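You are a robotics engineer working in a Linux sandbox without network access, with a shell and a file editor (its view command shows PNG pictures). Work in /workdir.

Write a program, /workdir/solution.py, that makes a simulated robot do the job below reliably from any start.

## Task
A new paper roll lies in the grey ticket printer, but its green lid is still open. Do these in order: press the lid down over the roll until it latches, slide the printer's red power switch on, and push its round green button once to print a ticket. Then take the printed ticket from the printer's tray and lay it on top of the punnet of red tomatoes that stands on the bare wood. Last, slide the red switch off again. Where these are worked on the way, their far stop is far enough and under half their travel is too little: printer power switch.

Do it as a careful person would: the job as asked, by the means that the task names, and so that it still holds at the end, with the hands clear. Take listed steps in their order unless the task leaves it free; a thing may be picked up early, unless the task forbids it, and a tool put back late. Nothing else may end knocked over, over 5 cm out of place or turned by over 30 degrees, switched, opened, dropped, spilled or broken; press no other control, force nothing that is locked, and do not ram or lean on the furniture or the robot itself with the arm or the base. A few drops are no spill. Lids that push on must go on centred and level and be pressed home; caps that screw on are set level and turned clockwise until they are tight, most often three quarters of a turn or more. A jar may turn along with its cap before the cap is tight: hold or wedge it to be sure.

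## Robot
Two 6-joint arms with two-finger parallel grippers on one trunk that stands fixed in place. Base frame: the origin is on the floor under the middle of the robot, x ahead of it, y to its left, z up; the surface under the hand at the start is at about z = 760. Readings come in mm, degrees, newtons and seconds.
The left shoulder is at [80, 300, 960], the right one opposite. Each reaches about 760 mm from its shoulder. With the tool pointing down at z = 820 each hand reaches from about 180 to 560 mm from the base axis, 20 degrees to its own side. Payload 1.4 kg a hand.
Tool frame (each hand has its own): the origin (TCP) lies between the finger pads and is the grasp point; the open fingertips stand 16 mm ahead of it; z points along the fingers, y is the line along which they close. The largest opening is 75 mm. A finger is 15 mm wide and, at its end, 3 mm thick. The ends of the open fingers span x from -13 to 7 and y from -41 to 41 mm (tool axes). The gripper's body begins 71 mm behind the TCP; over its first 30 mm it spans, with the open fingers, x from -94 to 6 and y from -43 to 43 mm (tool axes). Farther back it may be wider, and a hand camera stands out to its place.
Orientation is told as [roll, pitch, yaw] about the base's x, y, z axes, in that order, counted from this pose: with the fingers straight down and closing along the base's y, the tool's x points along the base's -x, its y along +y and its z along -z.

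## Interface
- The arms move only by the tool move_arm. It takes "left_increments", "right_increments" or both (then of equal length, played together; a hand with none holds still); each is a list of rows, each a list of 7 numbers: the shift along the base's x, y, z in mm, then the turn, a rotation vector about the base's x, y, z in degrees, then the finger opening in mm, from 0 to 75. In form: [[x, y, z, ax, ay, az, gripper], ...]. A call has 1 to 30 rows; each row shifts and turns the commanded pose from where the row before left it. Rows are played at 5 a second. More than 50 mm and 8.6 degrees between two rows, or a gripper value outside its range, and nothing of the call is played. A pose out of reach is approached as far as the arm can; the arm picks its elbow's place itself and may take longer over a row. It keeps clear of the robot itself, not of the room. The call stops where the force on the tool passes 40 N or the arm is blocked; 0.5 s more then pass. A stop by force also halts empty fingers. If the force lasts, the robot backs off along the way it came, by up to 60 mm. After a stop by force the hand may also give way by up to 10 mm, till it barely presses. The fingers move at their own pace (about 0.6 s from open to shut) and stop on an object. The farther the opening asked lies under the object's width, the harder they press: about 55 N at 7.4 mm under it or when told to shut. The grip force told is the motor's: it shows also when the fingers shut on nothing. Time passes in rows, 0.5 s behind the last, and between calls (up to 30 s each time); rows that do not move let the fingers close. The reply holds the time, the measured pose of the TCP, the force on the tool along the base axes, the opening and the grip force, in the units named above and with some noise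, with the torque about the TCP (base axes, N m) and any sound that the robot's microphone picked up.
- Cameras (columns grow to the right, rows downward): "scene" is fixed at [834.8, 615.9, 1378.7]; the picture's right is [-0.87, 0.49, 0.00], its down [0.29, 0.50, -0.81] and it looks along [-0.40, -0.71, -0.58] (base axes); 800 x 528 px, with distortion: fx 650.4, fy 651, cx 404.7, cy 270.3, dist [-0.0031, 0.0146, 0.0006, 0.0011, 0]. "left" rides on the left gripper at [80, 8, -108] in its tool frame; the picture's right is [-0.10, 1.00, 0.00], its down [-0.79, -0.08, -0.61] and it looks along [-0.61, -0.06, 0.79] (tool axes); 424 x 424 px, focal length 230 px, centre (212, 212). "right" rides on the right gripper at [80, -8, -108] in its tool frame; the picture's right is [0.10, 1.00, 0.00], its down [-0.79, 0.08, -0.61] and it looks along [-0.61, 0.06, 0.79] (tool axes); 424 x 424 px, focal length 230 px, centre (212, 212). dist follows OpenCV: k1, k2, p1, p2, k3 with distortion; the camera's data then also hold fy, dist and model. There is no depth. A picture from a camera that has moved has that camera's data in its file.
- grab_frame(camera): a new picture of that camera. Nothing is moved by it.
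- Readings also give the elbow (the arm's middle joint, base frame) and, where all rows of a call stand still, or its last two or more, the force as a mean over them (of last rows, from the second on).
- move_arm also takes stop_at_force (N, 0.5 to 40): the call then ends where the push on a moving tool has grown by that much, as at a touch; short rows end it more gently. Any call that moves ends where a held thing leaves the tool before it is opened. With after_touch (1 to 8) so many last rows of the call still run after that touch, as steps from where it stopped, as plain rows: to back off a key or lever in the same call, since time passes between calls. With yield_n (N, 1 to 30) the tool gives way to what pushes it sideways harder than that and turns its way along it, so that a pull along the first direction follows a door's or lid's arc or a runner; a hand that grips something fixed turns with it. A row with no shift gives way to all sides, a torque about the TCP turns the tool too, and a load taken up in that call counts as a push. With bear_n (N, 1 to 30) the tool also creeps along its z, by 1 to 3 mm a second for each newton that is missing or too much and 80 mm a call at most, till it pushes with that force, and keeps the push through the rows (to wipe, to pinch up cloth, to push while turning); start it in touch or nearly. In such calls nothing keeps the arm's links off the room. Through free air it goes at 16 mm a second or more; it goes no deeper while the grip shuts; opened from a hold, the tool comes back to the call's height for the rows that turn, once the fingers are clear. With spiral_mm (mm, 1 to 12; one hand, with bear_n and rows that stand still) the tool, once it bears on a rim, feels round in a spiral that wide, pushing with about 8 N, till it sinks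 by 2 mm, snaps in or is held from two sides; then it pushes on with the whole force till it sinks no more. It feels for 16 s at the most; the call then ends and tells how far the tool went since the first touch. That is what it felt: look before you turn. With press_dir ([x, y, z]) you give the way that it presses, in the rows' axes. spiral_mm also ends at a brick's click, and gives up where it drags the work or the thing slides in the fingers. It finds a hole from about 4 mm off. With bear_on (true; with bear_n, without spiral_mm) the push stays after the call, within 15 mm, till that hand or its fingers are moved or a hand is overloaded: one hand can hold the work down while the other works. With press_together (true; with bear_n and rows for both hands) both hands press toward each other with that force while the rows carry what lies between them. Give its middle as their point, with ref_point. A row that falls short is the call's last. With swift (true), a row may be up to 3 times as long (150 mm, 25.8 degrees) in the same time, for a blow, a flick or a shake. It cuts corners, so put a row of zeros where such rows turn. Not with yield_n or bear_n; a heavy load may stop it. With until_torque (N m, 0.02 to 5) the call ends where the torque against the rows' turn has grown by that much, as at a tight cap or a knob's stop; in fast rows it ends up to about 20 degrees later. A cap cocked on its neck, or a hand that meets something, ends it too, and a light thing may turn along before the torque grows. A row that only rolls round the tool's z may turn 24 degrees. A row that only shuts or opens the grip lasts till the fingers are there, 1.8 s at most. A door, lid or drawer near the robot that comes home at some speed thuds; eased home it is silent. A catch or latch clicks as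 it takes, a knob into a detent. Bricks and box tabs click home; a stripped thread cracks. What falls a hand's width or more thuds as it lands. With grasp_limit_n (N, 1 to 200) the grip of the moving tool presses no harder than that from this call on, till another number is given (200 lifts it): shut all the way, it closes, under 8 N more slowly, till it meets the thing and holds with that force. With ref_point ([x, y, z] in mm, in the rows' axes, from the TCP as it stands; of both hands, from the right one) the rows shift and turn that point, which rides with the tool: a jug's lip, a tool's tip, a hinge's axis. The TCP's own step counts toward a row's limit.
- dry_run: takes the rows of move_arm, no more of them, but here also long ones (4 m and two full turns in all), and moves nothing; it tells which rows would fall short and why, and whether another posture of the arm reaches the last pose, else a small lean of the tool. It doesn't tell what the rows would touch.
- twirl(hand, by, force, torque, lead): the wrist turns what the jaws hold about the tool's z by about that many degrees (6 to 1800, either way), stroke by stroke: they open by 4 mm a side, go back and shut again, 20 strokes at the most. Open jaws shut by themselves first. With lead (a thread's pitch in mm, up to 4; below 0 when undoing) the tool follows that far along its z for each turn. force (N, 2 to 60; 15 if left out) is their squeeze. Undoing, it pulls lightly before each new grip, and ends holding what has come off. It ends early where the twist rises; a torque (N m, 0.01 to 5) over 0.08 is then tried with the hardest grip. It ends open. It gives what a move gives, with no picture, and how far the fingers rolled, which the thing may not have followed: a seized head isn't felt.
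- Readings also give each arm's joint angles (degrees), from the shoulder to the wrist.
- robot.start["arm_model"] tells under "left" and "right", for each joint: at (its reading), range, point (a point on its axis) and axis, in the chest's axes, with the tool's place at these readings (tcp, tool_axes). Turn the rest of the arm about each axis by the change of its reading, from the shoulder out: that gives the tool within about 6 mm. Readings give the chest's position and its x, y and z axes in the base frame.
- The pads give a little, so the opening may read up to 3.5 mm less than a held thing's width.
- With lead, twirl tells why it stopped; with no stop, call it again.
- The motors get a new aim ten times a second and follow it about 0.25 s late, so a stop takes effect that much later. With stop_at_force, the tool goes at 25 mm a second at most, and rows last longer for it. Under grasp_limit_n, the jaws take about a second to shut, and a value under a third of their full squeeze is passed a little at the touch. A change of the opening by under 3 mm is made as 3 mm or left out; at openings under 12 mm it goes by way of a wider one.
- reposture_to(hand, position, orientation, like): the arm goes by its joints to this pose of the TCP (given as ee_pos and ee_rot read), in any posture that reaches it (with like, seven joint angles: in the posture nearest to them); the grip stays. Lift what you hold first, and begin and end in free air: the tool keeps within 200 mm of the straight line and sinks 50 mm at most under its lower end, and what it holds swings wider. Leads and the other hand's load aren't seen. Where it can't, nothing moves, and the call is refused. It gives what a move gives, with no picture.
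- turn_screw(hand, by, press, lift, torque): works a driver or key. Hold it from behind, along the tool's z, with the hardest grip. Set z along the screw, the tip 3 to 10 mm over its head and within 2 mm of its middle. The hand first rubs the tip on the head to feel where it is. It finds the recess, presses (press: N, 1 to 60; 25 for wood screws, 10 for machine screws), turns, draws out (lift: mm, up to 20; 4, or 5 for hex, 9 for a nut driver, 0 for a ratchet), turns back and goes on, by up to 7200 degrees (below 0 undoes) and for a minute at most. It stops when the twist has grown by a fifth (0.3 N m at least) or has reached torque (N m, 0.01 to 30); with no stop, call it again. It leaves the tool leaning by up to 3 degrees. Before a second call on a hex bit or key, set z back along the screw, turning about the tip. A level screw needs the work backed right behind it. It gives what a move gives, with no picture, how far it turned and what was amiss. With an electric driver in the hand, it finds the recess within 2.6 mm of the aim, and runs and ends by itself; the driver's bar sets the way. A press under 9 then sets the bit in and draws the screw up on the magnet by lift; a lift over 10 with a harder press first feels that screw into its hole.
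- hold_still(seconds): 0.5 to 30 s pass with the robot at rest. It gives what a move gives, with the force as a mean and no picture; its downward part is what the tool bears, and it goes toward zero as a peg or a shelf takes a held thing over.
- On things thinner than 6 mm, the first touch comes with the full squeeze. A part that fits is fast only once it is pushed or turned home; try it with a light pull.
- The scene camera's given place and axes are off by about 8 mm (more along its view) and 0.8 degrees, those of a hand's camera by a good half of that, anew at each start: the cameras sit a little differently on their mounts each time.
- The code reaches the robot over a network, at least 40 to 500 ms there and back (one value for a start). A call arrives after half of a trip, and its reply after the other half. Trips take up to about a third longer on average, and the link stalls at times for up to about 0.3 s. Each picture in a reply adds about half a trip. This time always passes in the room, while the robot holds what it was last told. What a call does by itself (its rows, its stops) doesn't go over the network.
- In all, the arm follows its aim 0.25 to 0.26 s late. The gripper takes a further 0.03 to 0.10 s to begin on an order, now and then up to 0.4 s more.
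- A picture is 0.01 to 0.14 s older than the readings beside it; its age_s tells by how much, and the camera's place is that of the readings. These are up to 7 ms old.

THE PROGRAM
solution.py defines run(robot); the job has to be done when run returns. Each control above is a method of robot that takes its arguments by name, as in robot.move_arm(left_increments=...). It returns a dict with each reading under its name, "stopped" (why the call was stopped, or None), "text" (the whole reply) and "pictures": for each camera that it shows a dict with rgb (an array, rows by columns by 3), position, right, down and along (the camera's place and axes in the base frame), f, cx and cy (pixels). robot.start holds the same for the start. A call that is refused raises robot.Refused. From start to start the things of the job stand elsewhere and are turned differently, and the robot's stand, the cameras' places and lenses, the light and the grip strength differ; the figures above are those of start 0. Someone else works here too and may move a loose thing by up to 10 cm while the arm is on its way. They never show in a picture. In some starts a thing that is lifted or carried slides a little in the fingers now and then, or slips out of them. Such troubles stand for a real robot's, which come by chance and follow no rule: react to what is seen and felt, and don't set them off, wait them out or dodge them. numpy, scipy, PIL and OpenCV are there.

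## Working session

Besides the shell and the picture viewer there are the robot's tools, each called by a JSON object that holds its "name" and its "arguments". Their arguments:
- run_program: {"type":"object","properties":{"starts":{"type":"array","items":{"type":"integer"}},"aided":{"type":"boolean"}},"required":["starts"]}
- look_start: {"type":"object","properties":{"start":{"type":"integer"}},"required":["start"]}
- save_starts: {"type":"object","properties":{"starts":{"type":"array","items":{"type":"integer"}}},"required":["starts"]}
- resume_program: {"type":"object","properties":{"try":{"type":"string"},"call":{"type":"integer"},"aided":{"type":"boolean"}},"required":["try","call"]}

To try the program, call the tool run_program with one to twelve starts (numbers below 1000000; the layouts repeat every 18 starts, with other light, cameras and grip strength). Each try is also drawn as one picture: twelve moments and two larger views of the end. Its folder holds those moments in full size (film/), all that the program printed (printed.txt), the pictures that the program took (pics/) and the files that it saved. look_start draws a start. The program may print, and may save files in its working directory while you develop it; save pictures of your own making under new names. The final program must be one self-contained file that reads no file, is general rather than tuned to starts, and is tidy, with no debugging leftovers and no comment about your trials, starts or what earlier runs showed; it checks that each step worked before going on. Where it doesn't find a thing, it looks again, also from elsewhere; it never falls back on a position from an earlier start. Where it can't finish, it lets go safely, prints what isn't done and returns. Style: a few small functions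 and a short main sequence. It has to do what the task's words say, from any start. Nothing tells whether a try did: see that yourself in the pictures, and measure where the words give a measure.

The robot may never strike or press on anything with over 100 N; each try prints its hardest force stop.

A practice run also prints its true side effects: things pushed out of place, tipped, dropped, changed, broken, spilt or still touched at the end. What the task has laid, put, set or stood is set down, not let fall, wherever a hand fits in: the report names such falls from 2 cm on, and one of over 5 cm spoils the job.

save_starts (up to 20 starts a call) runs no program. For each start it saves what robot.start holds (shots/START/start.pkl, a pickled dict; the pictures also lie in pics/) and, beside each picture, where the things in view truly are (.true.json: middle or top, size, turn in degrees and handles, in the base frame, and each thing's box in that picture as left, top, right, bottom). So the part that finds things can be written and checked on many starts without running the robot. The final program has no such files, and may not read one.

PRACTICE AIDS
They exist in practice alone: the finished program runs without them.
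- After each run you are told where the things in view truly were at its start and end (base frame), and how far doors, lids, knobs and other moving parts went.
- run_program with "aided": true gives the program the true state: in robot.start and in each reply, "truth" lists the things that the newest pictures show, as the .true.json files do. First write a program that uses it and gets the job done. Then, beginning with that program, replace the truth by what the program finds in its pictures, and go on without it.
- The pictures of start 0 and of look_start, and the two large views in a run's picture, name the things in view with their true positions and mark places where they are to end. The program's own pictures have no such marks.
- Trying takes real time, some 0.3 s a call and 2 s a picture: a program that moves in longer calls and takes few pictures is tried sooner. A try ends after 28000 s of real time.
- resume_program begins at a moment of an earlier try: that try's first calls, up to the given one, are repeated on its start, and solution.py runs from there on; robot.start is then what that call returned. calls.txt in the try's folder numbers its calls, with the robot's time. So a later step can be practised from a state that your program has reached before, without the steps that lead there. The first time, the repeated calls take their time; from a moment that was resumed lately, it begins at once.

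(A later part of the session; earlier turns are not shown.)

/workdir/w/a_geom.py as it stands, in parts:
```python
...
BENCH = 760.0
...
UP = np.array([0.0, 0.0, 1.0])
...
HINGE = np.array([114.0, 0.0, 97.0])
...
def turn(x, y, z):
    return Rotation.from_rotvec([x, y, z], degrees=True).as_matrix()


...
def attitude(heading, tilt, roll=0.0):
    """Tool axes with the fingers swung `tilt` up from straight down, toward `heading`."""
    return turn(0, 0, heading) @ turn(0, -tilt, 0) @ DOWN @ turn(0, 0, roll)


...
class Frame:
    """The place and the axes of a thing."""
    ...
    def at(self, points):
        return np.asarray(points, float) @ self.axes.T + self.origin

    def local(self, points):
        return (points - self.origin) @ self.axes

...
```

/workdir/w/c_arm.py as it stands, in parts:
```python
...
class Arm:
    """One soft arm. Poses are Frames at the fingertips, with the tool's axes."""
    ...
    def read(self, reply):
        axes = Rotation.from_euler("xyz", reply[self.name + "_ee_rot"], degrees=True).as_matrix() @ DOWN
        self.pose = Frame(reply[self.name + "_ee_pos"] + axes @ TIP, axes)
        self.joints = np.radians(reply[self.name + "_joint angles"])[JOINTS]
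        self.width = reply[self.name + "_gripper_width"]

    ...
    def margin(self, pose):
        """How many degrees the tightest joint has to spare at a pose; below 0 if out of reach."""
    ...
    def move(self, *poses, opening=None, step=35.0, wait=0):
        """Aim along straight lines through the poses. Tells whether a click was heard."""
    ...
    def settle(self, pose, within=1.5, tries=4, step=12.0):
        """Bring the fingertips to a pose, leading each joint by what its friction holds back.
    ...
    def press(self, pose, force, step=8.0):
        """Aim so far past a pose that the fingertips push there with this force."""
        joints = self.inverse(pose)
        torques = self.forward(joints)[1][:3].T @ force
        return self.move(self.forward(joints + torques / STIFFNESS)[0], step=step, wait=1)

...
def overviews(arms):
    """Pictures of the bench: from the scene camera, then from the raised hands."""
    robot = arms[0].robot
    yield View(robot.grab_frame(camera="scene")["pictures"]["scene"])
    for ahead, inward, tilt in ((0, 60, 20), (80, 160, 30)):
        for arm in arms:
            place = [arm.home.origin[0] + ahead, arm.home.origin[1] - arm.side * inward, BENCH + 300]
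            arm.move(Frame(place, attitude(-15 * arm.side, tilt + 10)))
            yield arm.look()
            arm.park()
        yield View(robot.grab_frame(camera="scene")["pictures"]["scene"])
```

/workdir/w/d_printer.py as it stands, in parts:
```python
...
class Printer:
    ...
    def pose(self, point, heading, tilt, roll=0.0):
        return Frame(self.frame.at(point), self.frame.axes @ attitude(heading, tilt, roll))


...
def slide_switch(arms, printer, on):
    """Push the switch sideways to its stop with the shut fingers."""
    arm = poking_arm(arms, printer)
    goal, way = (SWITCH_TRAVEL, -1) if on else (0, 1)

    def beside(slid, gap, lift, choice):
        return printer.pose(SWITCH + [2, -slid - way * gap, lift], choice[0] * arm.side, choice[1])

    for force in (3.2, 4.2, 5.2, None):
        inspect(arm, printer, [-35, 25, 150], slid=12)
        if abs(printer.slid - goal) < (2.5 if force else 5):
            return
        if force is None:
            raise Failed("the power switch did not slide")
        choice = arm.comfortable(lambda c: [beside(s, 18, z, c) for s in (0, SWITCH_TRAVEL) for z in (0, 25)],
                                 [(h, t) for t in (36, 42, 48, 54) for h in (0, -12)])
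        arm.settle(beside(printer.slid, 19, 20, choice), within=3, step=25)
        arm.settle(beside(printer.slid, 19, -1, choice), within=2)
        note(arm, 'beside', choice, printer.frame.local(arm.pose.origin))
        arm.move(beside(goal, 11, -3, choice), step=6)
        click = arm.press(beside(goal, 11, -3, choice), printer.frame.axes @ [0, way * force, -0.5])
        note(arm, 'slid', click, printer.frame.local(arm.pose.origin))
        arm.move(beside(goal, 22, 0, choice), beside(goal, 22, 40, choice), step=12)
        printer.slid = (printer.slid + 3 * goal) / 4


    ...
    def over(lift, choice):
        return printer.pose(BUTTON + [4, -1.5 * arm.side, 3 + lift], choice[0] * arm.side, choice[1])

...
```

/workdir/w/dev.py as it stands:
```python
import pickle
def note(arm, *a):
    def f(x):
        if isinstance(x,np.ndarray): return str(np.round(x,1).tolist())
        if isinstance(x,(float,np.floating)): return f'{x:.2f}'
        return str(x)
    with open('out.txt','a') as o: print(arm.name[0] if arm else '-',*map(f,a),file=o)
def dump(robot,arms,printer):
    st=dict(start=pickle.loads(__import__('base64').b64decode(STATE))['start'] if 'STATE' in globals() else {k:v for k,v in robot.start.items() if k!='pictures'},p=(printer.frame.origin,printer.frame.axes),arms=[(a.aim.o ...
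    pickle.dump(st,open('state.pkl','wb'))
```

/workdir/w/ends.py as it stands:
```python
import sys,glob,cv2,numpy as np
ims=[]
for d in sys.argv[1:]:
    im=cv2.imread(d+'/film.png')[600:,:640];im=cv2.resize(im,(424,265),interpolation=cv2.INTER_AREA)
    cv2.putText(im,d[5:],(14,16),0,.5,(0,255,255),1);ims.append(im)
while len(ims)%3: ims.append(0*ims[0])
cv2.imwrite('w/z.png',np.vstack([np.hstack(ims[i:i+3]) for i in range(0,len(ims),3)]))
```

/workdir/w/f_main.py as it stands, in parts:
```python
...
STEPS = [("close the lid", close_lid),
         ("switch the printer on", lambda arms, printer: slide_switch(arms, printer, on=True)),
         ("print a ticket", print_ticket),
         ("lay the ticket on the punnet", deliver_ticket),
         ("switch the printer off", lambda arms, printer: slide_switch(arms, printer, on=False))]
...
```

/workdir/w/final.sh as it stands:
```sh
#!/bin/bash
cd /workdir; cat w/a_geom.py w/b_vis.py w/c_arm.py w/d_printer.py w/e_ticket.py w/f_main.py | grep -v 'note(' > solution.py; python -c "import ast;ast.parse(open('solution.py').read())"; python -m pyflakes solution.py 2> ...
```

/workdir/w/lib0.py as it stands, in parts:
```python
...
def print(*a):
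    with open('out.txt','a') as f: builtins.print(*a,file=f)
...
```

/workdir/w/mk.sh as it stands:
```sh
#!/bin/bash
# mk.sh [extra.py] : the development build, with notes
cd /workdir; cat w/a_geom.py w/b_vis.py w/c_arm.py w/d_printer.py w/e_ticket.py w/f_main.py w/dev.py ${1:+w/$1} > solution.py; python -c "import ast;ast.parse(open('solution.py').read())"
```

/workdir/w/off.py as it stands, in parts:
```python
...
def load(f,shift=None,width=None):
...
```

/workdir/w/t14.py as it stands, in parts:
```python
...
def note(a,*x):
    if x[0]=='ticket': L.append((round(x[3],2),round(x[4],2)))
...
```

{"name": "run_program", "arguments": {"starts": [39,42,46]}}

```text
start 39: the program ran to its end; ended at 172 s after 147 calls; force stops 0; side effects: none; picture: runs/019_start39/film.png
truly, at the start (base frame, mm): printer lid middle [686.0, 70.0, 899.0], turned to 59.6 degrees (shut 0.0, open 105.0); printer power switch middle [573.0, 113.0, 859.0], slid to 0.0 (shut 0.0, open 24.0); print button middle [575.0, 38.0, 856.0], slid to -0.0 (shut 0.0, open 3.0); tomato punnet middle [638.0, -96.0, 793.0], turned 163.0 degrees; scrap tub middle [450.0, -485.0, 825.0], turned -88.0 degrees; tools drawer middle [517.0, -355.0, 651.0], slid to 0.0 (shut 0.0, open 340.0); supplies drawer middle [517.0, 135.0, 651.0], slid to 0.0 (shut 0.0, open 340.0); ticket printer middle [596.0, 70.0, 806.0], turned -90.0 degrees; ticket roll middle [656.0, 70.0, 814.0], turned 0.0 degrees; printer lid release lever middle [631.0, -3.0, 834.0], slid to -0.0 (shut 0.0, open 6.0); label strip middle [750.0, -460.0, 760.0], turned -89.0 degrees; vegetable label middle [750.0, -472.0, 761.0], turned -89.0 degrees
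truly, at the end (base frame, mm): printer lid middle [662.0, 70.0, 857.0], turned to 0.2 degrees (shut 0.0, open 105.0); printer power switch middle [573.0, 113.0, 859.0], slid to -0.0 (shut 0.0, open 24.0); print button middle [575.0, 38.0, 856.0], slid to -0.0 (shut 0.0, open 3.0); tomato punnet middle [638.0, -96.0, 793.0], turned 163.0 degrees; scrap tub middle [450.0, -485.0, 825.0], turned -88.0 degrees; ticket printer middle [597.0, 70.0, 806.0], turned -90.0 degrees; ticket roll middle [656.0, 70.0, 814.0], turned 0.0 degrees; printer lid release lever middle [631.0, -2.0, 834.0], slid to -0.0 (shut 0.0, open 6.0)
truly, parts that move: printer lid turns from 0 (shut) to 105 (open) degrees: 59.6 at the start, -0 to 59.6 on the way, 0.2 at the end; printer power switch slides from 0 (shut) to 24 (open) mm: 0 at the start, 0 to 24 on the way, -0 at the end; print button slides from 0 (shut) to 3 (open) mm: -0 at the start, -0 to 3 on the way, -0 at the end; tools drawer slides from 0 (shut) to 340 (open) mm: 0 at the start, 0 to 0 on the way, 0 at the end; supplies drawer slides from 0 (shut) to 340 (open) mm: 0 at the start, 0 to 0 on the way, 0 at the end; printer lid release lever slides from 0 (shut) to 6 (open) mm: -0 at the start, -0 to -0 on the way, -0 at the end; packing scale tare button slides from 0 (shut) to 2 (open) mm: -0 at the start, -0 to -0 on the way, -0 at the end
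Trouble on trying to lay the ticket on the punnet: out of the right arm's reach.
All done.

start 42: the program ran to its end; ended at 191 s after 180 calls; force stops 0; side effects: none; picture: runs/019_start42/film.png
truly, at the start (base frame, mm): printer lid middle [586.0, -30.0, 899.0], turned to 59.6 degrees (shut 0.0, open 105.0); printer power switch middle [473.0, 13.0, 859.0], slid to 0.0 (shut 0.0, open 24.0); print button middle [475.0, -62.0, 856.0], slid to -0.0 (shut 0.0, open 3.0); tomato punnet middle [347.0, -346.0, 793.0], turned -151.0 degrees; printer lid release lever middle [531.0, -103.0, 834.0], slid to -0.0 (shut 0.0, open 6.0); scrap tub middle [350.0, -585.0, 825.0], turned -88.0 degrees; ticket printer middle [496.0, -30.0, 806.0], turned -90.0 degrees; ticket roll middle [556.0, -30.0, 814.0], turned 0.0 degrees; label strip middle [650.0, -560.0, 760.0], turned -89.0 degrees; vegetable label middle [650.0, -572.0, 761.0], turned -89.0 degrees; tomato middle [806.0, 257.0, 794.0]; tomato middle [807.0, 173.0, 794.0]
truly, at the end (base frame, mm): printer lid middle [562.0, -30.0, 857.0], turned to 0.2 degrees (shut 0.0, open 105.0); printer power switch middle [473.0, 13.0, 859.0], slid to -0.0 (shut 0.0, open 24.0); print button middle [475.0, -62.0, 856.0], slid to -0.0 (shut 0.0, open 3.0); tomato punnet middle [347.0, -346.0, 793.0], turned -151.0 degrees; printer lid release lever middle [531.0, -102.0, 834.0], slid to -0.0 (shut 0.0, open 6.0); scrap tub middle [350.0, -585.0, 825.0], turned -88.0 degrees; ticket printer middle [497.0, -30.0, 806.0], turned -90.0 degrees; ticket roll middle [556.0, -30.0, 814.0], turned 0.0 degrees; label strip middle [650.0, -560.0, 760.0], turned -89.0 degrees; vegetable label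 middle [650.0, -572.0, 761.0], turned -89.0 degrees
truly, parts that move: printer lid turns from 0 (shut) to 105 (open) degrees: 59.6 at the start, -0 to 59.6 on the way, 0.2 at the end; printer power switch slides from 0 (shut) to 24 (open) mm: 0 at the start, 0 to 24 on the way, -0 at the end; print button slides from 0 (shut) to 3 (open) mm: -0 at the start, -0 to 3 on the way, -0 at the end; printer lid release lever slides from 0 (shut) to 6 (open) mm: -0 at the start, -0 to -0 on the way, -0 at the end; packing scale tare button slides from 0 (shut) to 2 (open) mm: -0 at the start, -0 to -0 on the way, -0 at the end; supplies drawer slides from 0 (shut) to 340 (open) mm: 0 at the start, 0 to 0 on the way, 0 at the end; tools drawer slides from 0 (shut) to 340 (open) mm: 0 at the start, 0 to 0 on the way, 0 at the end
Trouble on trying to lay the ticket on the punnet: the punnet was not found.
Trouble on trying to lay the ticket on the punnet: injected.
All done.

start 46: the program ran to its end; ended at 195 s after 169 calls; force stops 0; side effects: none; picture: runs/019_start46/film.png
truly, at the start (base frame, mm): printer lid middle [636.0, 20.0, 899.0], turned to 59.6 degrees (shut 0.0, open 105.0); printer power switch middle [523.0, 63.0, 859.0], slid to 0.0 (shut 0.0, open 24.0); print button middle [525.0, -12.0, 856.0], slid to -0.0 (shut 0.0, open 3.0); tomato punnet middle [594.0, -319.0, 793.0], turned -71.0 degrees; scrap tub middle [400.0, -535.0, 825.0], turned -88.0 degrees; printer lid release lever middle [581.0, -53.0, 834.0], slid to -0.0 (shut 0.0, open 6.0); supplies drawer middle [467.0, 85.0, 651.0], slid to 0.0 (shut 0.0, open 340.0); ticket printer middle [546.0, 20.0, 806.0], turned -90.0 degrees; ticket roll middle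 [606.0, 20.0, 814.0], turned 0.0 degrees; label strip middle [700.0, -510.0, 760.0], turned -89.0 degrees; vegetable label middle [700.0, -522.0, 761.0], turned -89.0 degrees
truly, at the end (base frame, mm): printer lid middle [612.0, 20.0, 857.0], turned to 0.2 degrees (shut 0.0, open 105.0); printer power switch middle [523.0, 61.0, 859.0], slid to 2.0 (shut 0.0, open 24.0); print button middle [525.0, -12.0, 856.0], slid to -0.0 (shut 0.0, open 3.0); tomato punnet middle [594.0, -319.0, 793.0], turned -71.0 degrees; scrap tub middle [400.0, -535.0, 825.0], turned -88.0 degrees; printer lid release lever middle [581.0, -53.0, 834.0], slid to -0.0 (shut 0.0, open 6.0); ticket printer middle [546.0, 20.0, 806.0], turned -90.0 degrees; ticket roll middle [606.0, 20.0, 814.0], turned 0.0 degrees; label strip middle [700.0, -510.0, 760.0], turned -89.0 degrees; vegetable label middle [700.0, -522.0, 761.0], turned -89.0 degrees
truly, parts that move: printer lid turns from 0 (shut) to 105 (open) degrees: 59.6 at the start, -0 to 59.6 on the way, 0.2 at the end; printer power switch slides from 0 (shut) to 24 (open) mm: 0 at the start, 0 to 24 on the way, 2 at the end; print button slides from 0 (shut) to 3 (open) mm: -0 at the start, -0 to 3 on the way, -0 at the end; printer lid release lever slides from 0 (shut) to 6 (open) mm: -0 at the start, -0 to -0 on the way, -0 at the end; supplies drawer slides from 0 (shut) to 340 (open) mm: 0 at the start, 0 to 0 on the way, 0 at the end; packing scale tare button slides from 0 (shut) to 2 (open) mm: -0 at the start, -0 to -0 on the way, -0 at the end; clamshell lid turns from 0 (shut) to 180 (open) degrees: 180 at the start, 180 to 180 on the way, 180 at the end; clamshell lid turns from 0 (shut) to 180 (open) degrees: 180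 at the start, 180 to 180 on the way, 180 at the end
Trouble on trying to lay the ticket on the punnet: injected.
All done.
```

```bash
cd /workdir; for s in 42 46; do echo == $s; grep -vE "REPLY|^- ticket" runs/019_start$s/out.txt | cut -c1-120; done; python w/ends.py runs/019_*
```

```text
== 42
l inspect [464.9, 76.3, 759.1] [2.8, -0.0, 11.9] 54.38 -1.58 0.18
l inspect [498.6, -36.5, 767.9] [-2.2, -0.3, 2.4] 55.48 0.68 0.75
l lid -22 0 6 [31.5, 15.7, 100.5]
l inspect [495.3, -38.2, 766.2] [-2.3, -0.1, 2.1] 11.20 0.83 0.74
l lid -22 0 9 [29.6, 14.9, 100.1]
l inspect [494.7, -38.2, 765.9] [-2.3, 0.1, 2.1] 0.23 0.77 0.70
r inspect [500.6, -15.4, 770.5] [1.4, -2.9, 1.2] 0.16 0.32 0.79
r beside (0, 36) [-22.4, 60.8, 98.2]
r slid True [-22.2, 25.3, 93.6]
r inspect [502.2, -16.0, 771.9] [1.8, -2.9, 1.2] 0.15 24.22 0.78
r inspect [527.5, -77.7, 769.1] [0.1, 0.8, -8.1] 3.37 24.22 0.13
r inspect [504.5, -17.7, 772.6] [1.6, -3.9, 1.8] 0.36 24.16 0.69
r button (-15, 30) True [-25.5, -33.9, 95.9]
r inspect [498.4, -10.5, 776.5] [2.7, -2.7, 2.1] -0.75 24.06 0.68
- FIND punnet 2 [281.8, -390.1, 760.0]
r pitch 30
r punnet -65 40 [352.2, -343.2, 760.8]
r punnet -50 40 [351.2, -340.1, 760.6]
r punnet [350.1, -344.3, 762.4] 0.85
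r punnet [350.5, -346.1, 763.1] 0.83
- FIND punnet 3 [341.9, -330.0, 760.0]
r pitch 30
r punnet -35 40 [351.9, -340.2, 764.5]
r punnet [350.4, -343.7, 767.2] 0.86
r punnet [349.3, -344.8, 764.8] 0.83
r inspect [499.9, -13.5, 770.0] [1.6, -2.8, 1.4] 0.19 24.21 0.79
r beside (0, 36) [-22.5, 0.8, 98.7]
r slid False [-22.6, 32.7, 100.8]
r inspect [500.5, -13.8, 771.9] [1.7, -2.9, 1.5] 0.15 0.47 0.78
== 46
l inspect [509.1, 63.5, 766.3] [-2.1, -0.6, 10.8] 52.92 -0.90 0.11
l inspect [542.8, 14.7, 756.7] [-1.9, 0.9, 0.3] 55.86 0.84 0.76
l lid -22 4 6 [34.2, 14.4, 105.7]
l inspect [544.3, 17.0, 757.7] [-1.4, 0.7, -0.0] 0.31 0.57 0.73
l inspect [545.5, 18.7, 758.1] [-1.7, 0.9, 0.5] 0.22 0.57 0.75
l beside (0, 36) [-22.2, 60.7, 96.7]
l slid True [-24.6, 27.3, 97.0]
l inspect [543.8, 16.1, 757.6] [-1.7, 1.2, -0.2] 0.50 24.30 0.77
l inspect [563.7, -67.4, 747.7] [-3.3, 0.6, -6.0] -2.95 24.30 0.05
l inspect [544.9, 14.0, 755.8] [-2.4, 0.7, -1.4] 0.52 23.90 0.69
l button (-15, 30) True [-19.4, -31.9, 99.6]
l inspect [544.5, 17.6, 755.9] [-1.4, 1.2, 0.5] -0.54 24.79 0.68
- FIND punnet 1 [547.9, -264.9, 760.0]
r pitch 30
r punnet 10 40 None
- FIND punnet 2 [537.3, -383.0, 760.0]
r punnet -5 40 [599.5, -325.2, 781.5]
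r punnet 10 40 [604.0, -319.3, 782.0]
r punnet [601.4, -318.8, 778.2] 0.85
r punnet [599.4, -318.9, 776.6] 0.82
- FIND punnet 3 [597.3, -323.0, 760.0]
r pitch 30
r punnet 10 40 [604.4, -322.3, 780.2]
r punnet [601.6, -319.4, 778.3] 0.87
r punnet [599.1, -319.1, 777.0] 0.83
l inspect [544.0, 17.0, 757.5] [-1.5, 0.7, 0.5] 0.14 24.27 0.73
l beside (0, 36) [-22.4, -0.1, 97.7]
l slid False [-18.7, 34.2, 95.9]
l inspect [546.3, 18.9, 757.8] [-1.6, 0.7, 0.6] 0.03 2.40 0.76
```

View /workdir/w/z.png

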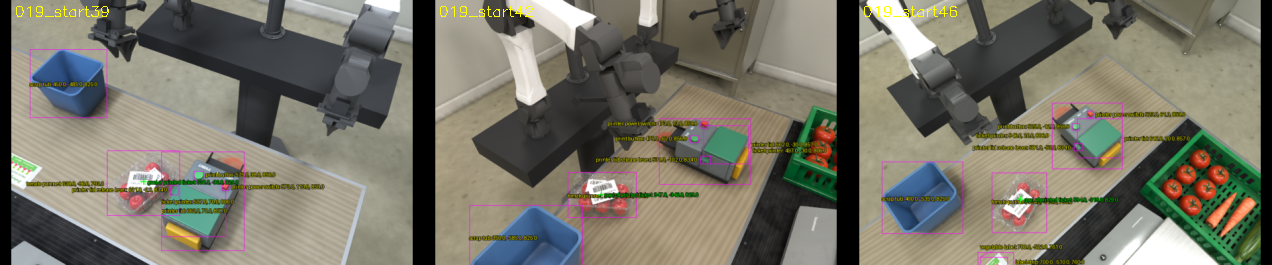

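```bash
cd /workdir; cat > w/t17.py <<'P'
exec(open('w/off.py').read())
import types
st=pickle.load(open('shots/0/start.pkl','rb'))
a=Arm(types.SimpleNamespace(start=st),-1)
for x in (260,300,340,398):
    print(x,[(z,t,round(a.margin(Frame([x,-280,BENCH+z],attitude(5,t))))) for z in (210,250,290) for t in (0,10,20)])
print([round(a.margin(Frame([a.home.origin[0]+ah,a.home.origin[1]+inw,BENCH+300],attitude(15,t+10)))) for ah,inw,t in ((0,60,20),(80,160,30))])
P
python w/t17.py; grep -h "inspect" runs/01[578]_*/out.txt | awk '{s=$(NF-1); if ($NF ~ /\]/) s=$(NF-8); print s}' | sort -n | awk '{printf "%s ", $1}' | tr ' ' '\n' | awk '{b=int($1*2+100.5)/2-50; c[b]++} END{for(k in c) print k,c[k]}' | sort -n | tr '\n' ';'
```

```text
260 [(210, 0, 11), (210, 10, 18), (210, 20, 25), (250, 0, 2), (250, 10, 9), (250, 20, 17), (290, 0, -44), (290, 10, 0), (290, 20, 8)]
300 [(210, 0, 11), (210, 10, 20), (210, 20, 29), (250, 0, 2), (250, 10, 11), (250, 20, 20), (290, 0, -46), (290, 10, 2), (290, 20, 11)]
340 [(210, 0, 10), (210, 10, 20), (210, 20, 31), (250, 0, 1), (250, 10, 11), (250, 20, 22), (290, 0, -61), (290, 10, 1), (290, 20, 12)]
398 [(210, 0, 5), (210, 10, 18), (210, 20, 31), (250, 0, -29), (250, 10, 9), (250, 20, 22), (290, 0, -128), (290, 10, -11), (290, 20, 12)]
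[23, 36]
0 11;0.5 81;1 12;3.5 1;21.5 1;22 2;22.5 4;23 1;23.5 7;24 48;24.5 48;25 6;
```

```bash
cd /workdir; python - <<'P'
def sub(f,a,b):
    s=open(f).read(); assert a in s,(f,a); open(f,'w').write(s.replace(a,b))
sub('w/d_printer.py','(2.5 if force else 5)','(1.6 if force else 5)')
sub('w/c_arm.py','''    for ahead, inward, tilt in ((0, 60, 20), (80, 160, 30)):
        for arm in arms:
            place = [arm.home.origin[0] + ahead, arm.home.origin[1] - arm.side * inward, BENCH + 300]
            arm.move(Frame(place, attitude(-15 * arm.side, tilt + 10)))
''','''    for ahead, inward, height, tilt in ((0, 60, 300, 30), (-90, 0, 230, 10), (80, 160, 300, 40)):
        for arm in arms:
            place = [arm.home.origin[0] + ahead, arm.home.origin[1] - arm.side * inward, BENCH + height]
            arm.move(Frame(place, attitude(-15 * arm.side, tilt)))
''')
P
cat > w/x6.py <<'P'
_over=overviews
def overviews(arms):
    for i,v in enumerate(_over(arms)):
        if v.hidden.shape[1]>500: continue
        note(None,'VIEW',i)
        yield v
P
w/mk.sh x6.py
```

```text
(no output)
```

{"name": "run_program", "arguments": {"starts": [42,46,47]}}

```text
start 42: the program ran to its end; ended at 110 s after 113 calls; force stops 0; side effects: none; picture: runs/020_start42/film.png
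truly, at the start (base frame, mm): printer lid middle [586.0, -30.0, 899.0], turned to 59.6 degrees (shut 0.0, open 105.0); printer power switch middle [473.0, 13.0, 859.0], slid to 0.0 (shut 0.0, open 24.0); print button middle [475.0, -62.0, 856.0], slid to -0.0 (shut 0.0, open 3.0); tomato punnet middle [347.0, -346.0, 793.0], turned -151.0 degrees; printer lid release lever middle [531.0, -103.0, 834.0], slid to -0.0 (shut 0.0, open 6.0); scrap tub middle [350.0, -585.0, 825.0], turned -88.0 degrees; ticket printer middle [496.0, -30.0, 806.0], turned -90.0 degrees; ticket roll middle [556.0, -30.0, 814.0], turned 0.0 degrees; label strip middle [650.0, -560.0, 760.0], turned -89.0 degrees; vegetable label middle [650.0, -572.0, 761.0], turned -89.0 degrees; tomato middle [806.0, 257.0, 794.0]; tomato middle [807.0, 173.0, 794.0]
truly, at the end (base frame, mm): printer lid middle [562.0, -30.0, 857.0], turned to 0.2 degrees (shut 0.0, open 105.0); printer power switch middle [473.0, 13.0, 859.0], slid to -0.0 (shut 0.0, open 24.0); print button middle [475.0, -62.0, 856.0], slid to -0.0 (shut 0.0, open 3.0); tomato punnet middle [347.0, -346.0, 793.0], turned -151.0 degrees; printer lid release lever middle [531.0, -103.0, 834.0], slid to -0.0 (shut 0.0, open 6.0); scrap tub middle [350.0, -585.0, 825.0], turned -88.0 degrees; ticket printer middle [497.0, -30.0, 806.0], turned -90.0 degrees; ticket roll middle [556.0, -30.0, 814.0], turned 0.0 degrees; label strip middle [650.0, -560.0, 760.0], turned -89.0 degrees; supplies drawer middle [417.0, 35.0, 651.0], slid to 0.0 (shut 0.0, open 340.0); vegetable label middle [650.0, -572.0, 761.0], turned -89.0 degrees
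truly, parts that move: printer lid turns from 0 (shut) to 105 (open) degrees: 59.6 at the start, -0 to 59.6 on the way, 0.2 at the end; printer power switch slides from 0 (shut) to 24 (open) mm: 0 at the start, 0 to 24 on the way, -0 at the end; print button slides from 0 (shut) to 3 (open) mm: -0 at the start, -0 to 3 on the way, -0 at the end; printer lid release lever slides from 0 (shut) to 6 (open) mm: -0 at the start, -0 to -0 on the way, -0 at the end; packing scale tare button slides from 0 (shut) to 2 (open) mm: -0 at the start, -0 to -0 on the way, -0 at the end; supplies drawer slides from 0 (shut) to 340 (open) mm: 0 at the start, 0 to 0 on the way, 0 at the end; tools drawer slides from 0 (shut) to 340 (open) mm: 0 at the start, 0 to 0 on the way, 0 at the end
All done.

start 46: the program ran to its end; ended at 118 s after 110 calls; force stops 0; side effects: none; picture: runs/020_start46/film.png
truly, at the start (base frame, mm): printer lid middle [636.0, 20.0, 899.0], turned to 59.6 degrees (shut 0.0, open 105.0); printer power switch middle [523.0, 63.0, 859.0], slid to 0.0 (shut 0.0, open 24.0); print button middle [525.0, -12.0, 856.0], slid to -0.0 (shut 0.0, open 3.0); tomato punnet middle [594.0, -319.0, 793.0], turned -71.0 degrees; scrap tub middle [400.0, -535.0, 825.0], turned -88.0 degrees; printer lid release lever middle [581.0, -53.0, 834.0], slid to -0.0 (shut 0.0, open 6.0); supplies drawer middle [467.0, 85.0, 651.0], slid to 0.0 (shut 0.0, open 340.0); ticket printer middle [546.0, 20.0, 806.0], turned -90.0 degrees; ticket roll middle [606.0, 20.0, 814.0], turned 0.0 degrees; label strip middle [700.0, -510.0, 760.0], turned -89.0 degrees; vegetable label middle [700.0, -522.0, 761.0], turned -89.0 degrees
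truly, at the end (base frame, mm): printer lid middle [612.0, 20.0, 857.0], turned to 0.2 degrees (shut 0.0, open 105.0); printer power switch middle [523.0, 63.0, 859.0], slid to 0.0 (shut 0.0, open 24.0); print button middle [525.0, -12.0, 856.0], slid to -0.0 (shut 0.0, open 3.0); tomato punnet middle [594.0, -319.0, 793.0], turned -71.0 degrees; scrap tub middle [400.0, -535.0, 825.0], turned -88.0 degrees; printer lid release lever middle [581.0, -53.0, 834.0], slid to -0.0 (shut 0.0, open 6.0); ticket printer middle [546.0, 20.0, 806.0], turned -90.0 degrees; ticket roll middle [606.0, 20.0, 814.0], turned 0.0 degrees; label strip middle [700.0, -510.0, 760.0], turned -89.0 degrees; vegetable label middle [700.0, -522.0, 761.0], turned -89.0 degrees
truly, parts that move: printer lid turns from 0 (shut) to 105 (open) degrees: 59.6 at the start, -0 to 59.6 on the way, 0.2 at the end; printer power switch slides from 0 (shut) to 24 (open) mm: 0 at the start, 0 to 24 on the way, 0 at the end; print button slides from 0 (shut) to 3 (open) mm: -0 at the start, -0 to 3 on the way, -0 at the end; printer lid release lever slides from 0 (shut) to 6 (open) mm: -0 at the start, -0 to -0 on the way, -0 at the end; supplies drawer slides from 0 (shut) to 340 (open) mm: 0 at the start, 0 to 0 on the way, 0 at the end; packing scale tare button slides from 0 (shut) to 2 (open) mm: -0 at the start, -0 to -0 on the way, -0 at the end; clamshell lid turns from 0 (shut) to 180 (open) degrees: 180 at the start, 180 to 180 on the way, 180 at the end; clamshell lid turns from 0 (shut) to 180 (open) degrees: 180 at the start, 180 to 180 on the way, 180 at the end
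All done.

start 47: the program ran to its end; ended at 117 s after 114 calls; force stops 0; side effects: none; picture: runs/020_start47/film.png
truly, at the start (base frame, mm): printer lid middle [636.0, -30.0, 899.0], turned to 59.6 degrees (shut 0.0, open 105.0); printer power switch middle [523.0, 13.0, 859.0], slid to 0.0 (shut 0.0, open 24.0); print button middle [525.0, -62.0, 856.0], slid to -0.0 (shut 0.0, open 3.0); tomato punnet middle [376.0, -356.0, 793.0], turned -90.0 degrees; printer lid release lever middle [581.0, -103.0, 834.0], slid to -0.0 (shut 0.0, open 6.0); scrap tub middle [400.0, -585.0, 825.0], turned -88.0 degrees; ticket printer middle [546.0, -30.0, 806.0], turned -90.0 degrees; ticket roll middle [606.0, -30.0, 814.0], turned 0.0 degrees; supplies drawer middle [467.0, 35.0, 651.0], slid to 0.0 (shut 0.0, open 340.0); tomato middle [756.0, 257.0, 794.0]; tomato middle [757.0, 173.0, 794.0]; label strip middle [700.0, -560.0, 760.0], turned -89.0 degrees; vegetable label middle [700.0, -572.0, 761.0], turned -89.0 degrees; tomato middle [757.0, 94.0, 794.0]
truly, at the end (base frame, mm): printer lid middle [612.0, -30.0, 857.0], turned to 0.2 degrees (shut 0.0, open 105.0); printer power switch middle [523.0, 13.0, 859.0], slid to -0.0 (shut 0.0, open 24.0); print button middle [525.0, -62.0, 856.0], slid to -0.0 (shut 0.0, open 3.0); tomato punnet middle [376.0, -356.0, 793.0], turned -90.0 degrees; printer lid release lever middle [581.0, -102.0, 834.0], slid to -0.0 (shut 0.0, open 6.0); scrap tub middle [400.0, -585.0, 825.0], turned -88.0 degrees; ticket printer middle [547.0, -30.0, 806.0], turned -90.0 degrees; ticket roll middle [606.0, -30.0, 814.0], turned 0.0 degrees; tomato middle [756.0, 257.0, 794.0]; supplies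 drawer middle [467.0, 35.0, 651.0], slid to 0.0 (shut 0.0, open 340.0); tomato middle [757.0, 173.0, 794.0]
truly, parts that move: printer lid turns from 0 (shut) to 105 (open) degrees: 59.6 at the start, -0 to 59.6 on the way, 0.2 at the end; printer power switch slides from 0 (shut) to 24 (open) mm: 0 at the start, 0 to 24 on the way, -0 at the end; print button slides from 0 (shut) to 3 (open) mm: -0 at the start, -0 to 3 on the way, -0 at the end; printer lid release lever slides from 0 (shut) to 6 (open) mm: -0 at the start, -0 to -0 on the way, -0 at the end; supplies drawer slides from 0 (shut) to 340 (open) mm: 0 at the start, 0 to 0 on the way, 0 at the end; packing scale tare button slides from 0 (shut) to 2 (open) mm: -0 at the start, -0 to -0 on the way, -0 at the end; tools drawer slides from 0 (shut) to 340 (open) mm: 0 at the start, 0 to 0 on the way, 0 at the end
All done.
```

```bash
cd /workdir; for d in runs/020_*; do echo $d clicks $(grep -c click $d/out.txt) $(grep -E "VIEW|button|laid" $d/out.txt | cut -c1-60); done; w/final.sh; grep -nE "note|pickle|open\(|truth" solution.py; awk 'length>120' solution.py; sed -n '/^def arm_for/,$p' solution.py
```

```text
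runs/020_start42 clicks 4 - VIEW 1 r button (-15, 30) True [-27.6, -37.2, 94.3] - VIEW 1 - VIEW 2 - VIEW 4 - VIEW 5
runs/020_start46 clicks 4 - VIEW 1 l button (-15, 30) True [-21.2, -30.2, 98.4] - VIEW 1
runs/020_start47 clicks 4 - VIEW 1 r button (-15, 30) True [-23.7, -35.4, 98.3] - VIEW 1 - VIEW 2 - VIEW 4 - VIEW 5
  906  4993 40792 solution.py
def arm_for(arms, side):
    """The arm on one side, once the other is out of its way."""
    arm, other = arms if side > 0 else arms[::-1]
    other.park()
    return arm


def overviews(arms):
    """Pictures of the bench: from the scene camera, then from the raised hands."""
    robot = arms[0].robot
    yield View(robot.grab_frame(camera="scene")["pictures"]["scene"])
    for ahead, inward, height, tilt in ((0, 60, 300, 30), (-90, 0, 230, 10), (80, 160, 300, 40)):
        for arm in arms:
            place = [arm.home.origin[0] + ahead, arm.home.origin[1] - arm.side * inward, BENCH + height]
            arm.move(Frame(place, attitude(-15 * arm.side, tilt)))
            yield arm.look()
            arm.park()
        yield View(robot.grab_frame(camera="scene")["pictures"]["scene"])


# ---------------------------------------------------------------- the printer

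class Printer:
    """What is known of the printer: its frame, the lid's angle and how far the switch is slid."""

    def __init__(self, frame, lid, slid):
        self.frame, self.lid, self.slid = frame, lid, slid
        self.pushed = False

    def refit(self, view, shift=8.0, lid=3.0, slid=1.0):
        """Fit the printer to a picture, within these spreads. Tells how well it was seen, 0 to 1."""
        x, found = fit(view, lambda x: printer_shapes(self.frame.moved(x), *x[6:]),
                       [0] * 6 + [self.lid, self.slid], [shift] * 3 + [1.5, 1.5, 2.5, lid, slid])
        return Printer(self.frame.moved(x), *x[6:]), np.mean([*found[:3], found[3:].mean()])

    def adopt(self, seen):
        self.frame, self.lid, self.slid = seen.frame, seen.lid, seen.slid

    def tray(self):
        return self.frame.moved([*TRAY, 0, 0, 0])

    def pose(self, point, heading, tilt, roll=0.0):
        return Frame(self.frame.at(point), self.frame.axes @ attitude(heading, tilt, roll))


def spot_printer(view):
    """The printer in a picture, from a red and a green spot that lie as switch and button do."""
    best, best_score = None, 0.45
    for red in spots(view, "red", 0.8, BENCH + SWITCH[2], (10, 30)):
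        for green in spots(view, "green", 0.7, BENCH + BUTTON[2] - 3, (10, 32)):
            slid = SWITCH[1] - BUTTON[1] - np.linalg.norm((red - green)[:2])
            if -15 < slid < SWITCH_TRAVEL + 10:
                axes = turn(0, 0, bearing(red - green) - bearing(SWITCH - BUTTON))
                for lid in (60, 90, 10):
                    guess = Printer(Frame(green - axes @ (BUTTON - 3 * UP), axes), lid, max(slid, 0))
                    printer, score = guess.refit(view, shift=4, lid=12, slid=3)
                    if score > best_score:
                        best, best_score = printer, score
    return best


def find_printer(arms):
    for view in overviews(arms):
        printer = spot_printer(view)
        if printer:
            printer.frame = on_bench(view, printer.frame, BUTTON)
            return printer
    raise Failed("the printer was not found")


def inspect(arm, printer, point, **spreads):
    """Hold the fingertips at a point over the printer and measure the printer anew."""
    for back in (0, 25, 60):
        spot = np.add(point, [-back, 0, back])
        tilt = arm.comfortable(lambda t: [printer.pose(spot, -12 * arm.side, t)], (38, 44, 50, 56))
        arm.move(printer.pose(spot, -12 * arm.side, tilt))
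        view = arm.look()
        seen, score = printer.refit(view, **spreads)
        if score < 0.5 and back:
            seen, score = (spot_printer(view) or seen).refit(view, **spreads)
        if score >= 0.5:
            printer.adopt(seen)
            return view
    raise Failed("the printer was lost from view")


def poking_arm(arms, printer):
    """The arm nearer to the printer, with its fingers shut."""
    arm = arm_for(arms, printer.frame.origin[1])
    if arm.opening:
        arm.move(opening=0)
    return arm


def close_lid(arms, printer):
    """Fold the lid down with the shut fingers and press till it latches."""
    def on_lid(angle, heading, extra, off=8.0):
        point = HINGE + turn(0, angle, 0) @ [-80, 10 * arm.side, off]
        return printer.pose(point, heading * arm.side, 36 + extra + angle / 6)

    arm = poking_arm(arms, printer)
    inspect(arm, printer, [-30, 0, 210], shift=12, lid=10, slid=3)
    for forces in ((6, 9, 12), (9, 13, 17), (12, 16, 20)):
        if printer.lid < 5:
            return
        angles = np.linspace(printer.lid, 11, 7)
        heading, extra = arm.comfortable(
            lambda c: [on_lid(angles[0], *c, off=35), on_lid(angles[0], *c), on_lid(0, *c)],
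            [(h, e) for e in range(0, 30, 4) for h in (-22, -32)])
        over = on_lid(angles[0], heading, extra, off=30)
        over.origin[2] = max(over.origin[2], printer.frame.at(HINGE + turn(0, printer.lid, 0) @ [-97, 0, 0])[2] + 25)
        arm.move(Frame([*arm.pose.origin[:2], max(over.origin[2], arm.pose.origin[2])], over.axes), over)
        arm.move(*[on_lid(angle, heading, extra) for angle in angles], step=10)
        for force in forces:
            if arm.press(on_lid(2, heading, extra, off=6), -force * UP):
                break
        arm.move(on_lid(0, heading, extra, off=50), step=20)
        printer.lid = 4
        inspect(arm, printer, [-30, 0, 175], lid=8)
    if printer.lid >= 5:
        raise Failed("the lid did not latch")


def slide_switch(arms, printer, on):
    """Push the switch sideways to its stop with the shut fingers."""
    arm = poking_arm(arms, printer)
    goal, way = (SWITCH_TRAVEL, -1) if on else (0, 1)

    def beside(slid, gap, lift, choice):
        return printer.pose(SWITCH + [2, -slid - way * gap, lift], choice[0] * arm.side, choice[1])

    for force in (3.2, 4.2, 5.2, None):
        inspect(arm, printer, [-35, 25, 150], slid=12)
        if abs(printer.slid - goal) < (1.6 if force else 5):
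            return
        if force is None:
            raise Failed("the power switch did not slide")
        choice = arm.comfortable(lambda c: [beside(s, 18, z, c) for s in (0, SWITCH_TRAVEL) for z in (0, 25)],
                                 [(h, t) for t in (36, 42, 48, 54) for h in (0, -12)])
        arm.settle(beside(printer.slid, 19, 20, choice), within=3, step=25)
        arm.settle(beside(printer.slid, 19, -1, choice), within=2)
        arm.move(beside(goal, 11, -3, choice), step=6)
        click = arm.press(beside(goal, 11, -3, choice), printer.frame.axes @ [0, way * force, -0.5])
        arm.move(beside(goal, 22, 0, choice), beside(goal, 22, 40, choice), step=12)
        printer.slid = (printer.slid + 3 * goal) / 4


def push_button(arm, printer):
    """One push on the print button: the force only rises till the click."""
    def over(lift, choice):
        return printer.pose(BUTTON + [4, -1.5 * arm.side, 3 + lift], choice[0] * arm.side, choice[1])

    inspect(arm, printer, [-35, -15, 150])
    choice = arm.comfortable(lambda c: [over(0, c), over(35, c)],
                             [(h, t) for t in (30, 36, 42, 48, 54) for h in (-15, -30)])
    arm.settle(over(20, choice), within=3, step=25)
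    printer.pushed = True
    click = arm.settle(over(7, choice))
    for force in (5.5, 8, 11):
        click = click or arm.press(over(-1, choice), -force * UP)
    # Rise briskly with the wrist still bent: easing off would dip the fingertips onto the button again.
    arm.move(Frame(arm.aim.origin + 46 * UP, arm.aim.axes), over(35, choice), step=48)


def see_ticket(view, guess, shift, yaw=2.5):
    """The frame of a ticket near a guess, or None. It has to show most of its outline and be white."""
    ticket, found = locate(view, ticket_shapes, guess, shift, 1.5, yaw)
    inside = np.zeros_like(view.hidden)
    view.cover(inside, ticket.at(0.88 * sheet(*TICKET)))
    white, clear = view.maps["white"], view.hidden == 0
    face = white[clear & (inside > 0)] > np.median(white[clear]) - 0.1
    return ticket if found[0] >= 0.55 and face.sum() > 0.75 * face.size else None


def ticket_in_tray(arm, printer):
    return any(see_ticket(inspect(arm, printer, point), printer.tray(), shift)
               for point, shift in (([-115, 0, 140], 4), ([-135, 20 * arm.side, 130], 10)))


def print_ticket(arms, printer):
    """Push the button, unless an earlier push has brought a ticket."""
    arm = poking_arm(arms, printer)
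    if printer.pushed and ticket_in_tray(arm, printer):
        return
    push_button(arm, printer)
    if not ticket_in_tray(arm, printer):
        raise Failed("no ticket came out")


# ---------------------------------------------------------------- the punnet and the ticket

def refit_punnet(view, guess, shift):
    """The punnet near a guess, how well its tomatoes agree with the picture, and how well its label."""
    punnet, found = locate(view, punnet_shapes, guess, shift, shift / 3, shift)
    return punnet, overlap(view, punnet_shapes(punnet), "pink", 0.35), found[0]


def spot_punnet(view):
    """The punnet in a picture: six red balls under a white label, with bare wood around them."""
    red, green = plan_of(view, "pink", BENCH + 35), plan_of(view, "green", BENCH + 35)
    inside = np.vstack([middle + 14 * BALL[::6] for middle in TOMATOES])
    best, best_score = None, 0.85
    for guess in matches([(red, inside), (-red - green / 3, disc(1, [0]) * [105, 80, 0])], 3):
        if np.sum(sample(view.maps["grey"], view.project(guess.at(disc(125, [0])))) < -0.2) < 10:
            continue
        for yaw in (0, 180):
            rough = refit_punnet(view, guess.moved([0, 0, 0, 0, 0, yaw]), 8)[0]
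            punnet, tomatoes, label = refit_punnet(view, rough, 4)
            if tomatoes + label / 3 > best_score:
                best, best_score = punnet, tomatoes + label / 3
    return best


def find_punnet(arms):
    for view in overviews(arms):
        punnet = spot_punnet(view)
        if punnet:
            return on_bench(view, punnet, PUNNET_TOP / 2)
    raise Failed("the punnet was not found")


def scoop(arm, frame, x, z, pitch, opening=JAWS):
    """Jaws one above the other, sloping down by `pitch`, the lower tip at (x, z) of a level frame."""
    middle = [x, 0, z] + turn(0, pitch, 0) @ [0, 0, opening / 2]
    return Frame(frame.at(middle), frame.axes @ attitude(0, 90 - pitch, 90 * arm.side))


def pinch(arm, ticket, pitch, back=0.0, lift=0.0):
    """The jaws on a ticket that is tipped up by `pitch` on its far edge."""
    x, _, z = [TICKET[0] / 2, 0, 0] + turn(0, pitch, 0) @ [GRIP_DEPTH - TICKET[0], 0, 0]
    return scoop(arm, ticket, x - back, z + lift, pitch, 0)


def follow_ticket(arm, ticket, shift):
    """Measure a lying ticket anew with the hand's camera."""
    seen = see_ticket(arm.look(), ticket, shift)
    if not seen:
        raise Failed("the ticket was lost from view")
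    return seen


def grip_ticket(arm, ticket):
    """Get one finger under the ticket's overhanging edge, tip the ticket up and pinch it.

    Returns where the ticket lay and the pitch at which it was taken.
    """
    def way_in(pitch):
        edge, below = -TICKET[0] / 2, -6 - 12 * np.tan(np.radians(pitch))
        return [scoop(arm, ticket, edge + x, z, pitch) for x, z in ((-35, 35), (-11, below), (9, below), (9, 5))]

    pitch = arm.comfortable(lambda p: [arm.above(way_in(p)[0]), *way_in(p)], (30, 35, 40, 45))
    arm.move(arm.above(way_in(pitch)[0]), way_in(pitch)[0], opening=JAWS)
    ticket = follow_ticket(arm, ticket, 12)
    arm.settle(way_in(pitch)[1], within=2.5, step=20)
    ticket = follow_ticket(arm, ticket, 5)
    for _ in range(3):
        arm.settle(way_in(pitch)[2])
        ticket = follow_ticket(arm, ticket, 3)
        if np.linalg.norm(way_in(pitch)[2].origin - arm.pose.origin) < 2.5:
            break
    arm.settle(way_in(pitch)[3], within=2.5, tries=2)
    arm.settle(pinch(arm, ticket, pitch), within=2, tries=3)
    for opening in (26, 18, 12, 0):
        arm.move(opening=opening)
    return ticket, pitch


def lift_ticket(arm, tray, pitch):
    arm.move(pinch(arm, tray, pitch, 20, 35), step=12)
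    if see_ticket(arm.look(), tray, 5):
        raise Failed("the ticket stayed in the tray")


def gripper_gap(pose, printer):
    """How far the hand, with its camera, stays from the printer."""
    body = block((-94, 8), (-46, 46), (-130, -68))
    points = np.vstack([*finger_shapes(JAWS, 4), body, (body + body[::-1] * 2) / 3, [80, 0, -108] + 25 * BALL])
    local = printer.frame.local(pose.at(points - TIP))
    return np.linalg.norm(local - np.clip(local, [-131, -80, 0], [130, 66, 108]), axis=1).min()


def way_down(arm, place, pitch):
    """The poses that bring a held ticket down till its far edge stands on a place."""
    return [pinch(arm, place, pitch, back, lift) for back, lift in ((40, 70), (10, 25), (0, 0))]


def on_punnet(punnet, heading):
    return punnet.moved([*PUNNET_TOP, 0, 0, heading - bearing(punnet.axes[:, 0])])


def choose_laying(arm, punnet, printer):
    """A heading and a pitch for laying the ticket that the arm reaches, clear of the printer."""
    def poses(choice):
        place = on_punnet(punnet, choice[0])
        down = way_down(arm, place, choice[1])
        return [arm.above(down[0]), *down, scoop(arm, place, -50, 14, choice[1])]

    choices = [(heading * arm.side, pitch) for pitch in (40, 48, 32)
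               for heading in (-10, 5, -25, 20, 35, -40, 50, 65, 80)]
    return arm.comfortable(poses, [c for c in choices if min(gripper_gap(p, printer) for p in poses(c)) > 18])


def descend_on_punnet(arm, punnet, heading, pitch):
    """Go down step by step, measuring the punnet at each. Tells its frame and whether it stayed put."""
    hover = way_down(arm, on_punnet(punnet, heading), pitch)[0]
    arm.move(arm.above(arm.aim), arm.above(hover), hover, step=25)
    seen = spot_punnet(arm.look())
    if not seen or np.linalg.norm(seen.origin - punnet.origin) > 45:
        return seen, False
    for stage in (1, 2):
        arm.settle(way_down(arm, on_punnet(seen, heading), pitch)[stage], within=2.5, tries=stage + 1)
        seen, agreement, _ = refit_punnet(arm.look(), seen, 3)
        if agreement < 0.6:
            return seen, False
    return seen, True


def let_down(arm, place, pitch):
    """Open the jaws so that the ticket's near edge sinks with the lower finger, and draw that out."""
    for opening in (12, 20, 28, JAWS):
        arm.move(opening=opening)
    arm.settle(scoop(arm, place, -24, 8, pitch), within=2.5, tries=2, step=6)
    arm.move(Frame(arm.aim.origin + place.axes @ [-26, 0, 7], arm.aim.axes), step=6)


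def carry_to_punnet(arms, arm, punnet, printer):
    """Stand the held ticket's far edge on the punnet, following it if it is moved. Returns place and pitch."""
    for _ in range(5):
        heading, pitch = choose_laying(arm, punnet, printer)
        punnet, arrived = descend_on_punnet(arm, punnet, heading, pitch)
        if arrived:
            return on_punnet(punnet, heading), pitch
        if not punnet:
            arm.park()
            punnet = find_punnet(arms)
    raise Failed("the punnet did not stay in place")


def put_back(arm, place, pitch):
    poses = way_down(arm, place, pitch)
    arm.move(arm.above(arm.aim), arm.above(poses[0]), poses[0], step=25)
    for pose in poses[1:]:
        arm.settle(pose, within=2.5)
    let_down(arm, place, pitch)


def lies_on(arm, place, pitch):
    """Whether the ticket lies on a place, as seen from close by or else from higher up."""
    hover = way_down(arm, place, pitch)[0]
    for pose in (hover, arm.above(hover, CARRY + 25)):
        arm.move(pose, step=20)
        ticket = see_ticket(arm.look(), place, [10, 10, 2], yaw=10)
        if ticket and np.linalg.norm(ticket.origin - place.origin) < 35:
            return True
    return False


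def deliver_ticket(arms, printer):
    """Take the ticket from the tray and lay it on the punnet."""
    for arm in arms:
        arm.park()
    punnet = find_punnet(arms)
    arm = arm_for(arms, punnet.origin[1] - printer.frame.origin[1])
    tray, slope = grip_ticket(arm, printer.tray())
    try:
        lift_ticket(arm, tray, slope)
        place, pitch = carry_to_punnet(arms, arm, punnet, printer)
    except Failed:
        put_back(arm, tray, slope)
        raise
    let_down(arm, place, pitch)
    if not lies_on(arm, place, pitch):
        raise Failed("the ticket is not seen on the punnet")


# ---------------------------------------------------------------- the job

STEPS = [("close the lid", close_lid),
         ("switch the printer on", lambda arms, printer: slide_switch(arms, printer, on=True)),
         ("print a ticket", print_ticket),
         ("lay the ticket on the punnet", deliver_ticket),
         ("switch the printer off", lambda arms, printer: slide_switch(arms, printer, on=False))]


def draw_back(arms):
    for arm in arms:
        for _ in range(2):
            with suppress(Failed):
                arm.park()


def persist(name, step, arms, printer):
    """Try a step up to three times, seeking the printer anew after a mishap. Tells whether it worked."""
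    for attempt in range(3):
        try:
            if attempt:
                printer.adopt(find_printer(arms))
            step(arms, printer)
            return True
        except Failed as trouble:
            print(f"Trouble on trying to {name}: {trouble}.")
            draw_back(arms)
    return False


def run(robot):
    arms = [Arm(robot, 1), Arm(robot, -1)]
    undone = list(STEPS)
    try:
        for arm in arms:
            arm.align_camera()
        printer = find_printer(arms)
        draw_back(arms)
        while undone and persist(*undone[0], arms, printer):
            del undone[0]
        # The printer is not left on, whatever went wrong before.
        if 1 < len(undone) < len(STEPS) and persist(*undone[-1], arms, printer):
            del undone[-1]
    except Failed as trouble:
        print(f"Trouble: {trouble}.")
    draw_back(arms)
    print("Not done: " + "; ".join(name for name, _ in undone) + "." if undone else "All done.")
```

```bash
cd /workdir; python - <<'P'
def sub(f,a,b):
    s=open(f).read(); assert a in s,(f,a); open(f,'w').write(s.replace(a,b))
d='w/d_printer.py'
sub(d,'''    click = arm.settle(over(7, choice))
''','''    click = arm.settle(over(7, choice)) or arm.settle(over(-2, choice), tries=1)
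    note(arm, 'button touch', click, printer.frame.local(arm.pose.origin))
''')
sub(d,'arm.press(over(-1, choice), -force * UP)','arm.press(over(-2, choice), -force * UP)')
sub(d,'for force in (5.5, 8, 11):','for force in (3, 5.5, 8, 11):')
sub(d,'        click = arm.press(beside(','        arm.press(beside(')
sub(d,"'slid', click,","'slid',")
sub(d,'''    def pose(self, point, heading, tilt, roll=0.0):
        return Frame(self.frame.at(point), self.frame.axes @ attitude(heading, tilt, roll))''','''    def pose(self, point, heading, tilt):
        return Frame(self.frame.at(point), self.frame.axes @ attitude(heading, tilt))''')
sub(d,'''        over.origin[2] = max(over.origin[2], printer.frame.at(HINGE + turn(0, printer.lid, 0) @ [-97, 0, 0])[2] + 25)
''','''        brim = printer.frame.at(HINGE + turn(0, printer.lid, 0) @ [-97, 0, 0])
        over.origin[2] = max(over.origin[2], brim[2] + 25)
''')
P
cat > w/x7.py <<'P'
del STEPS[3:]
P
w/mk.sh x7.py
```

```text
(no output)
```

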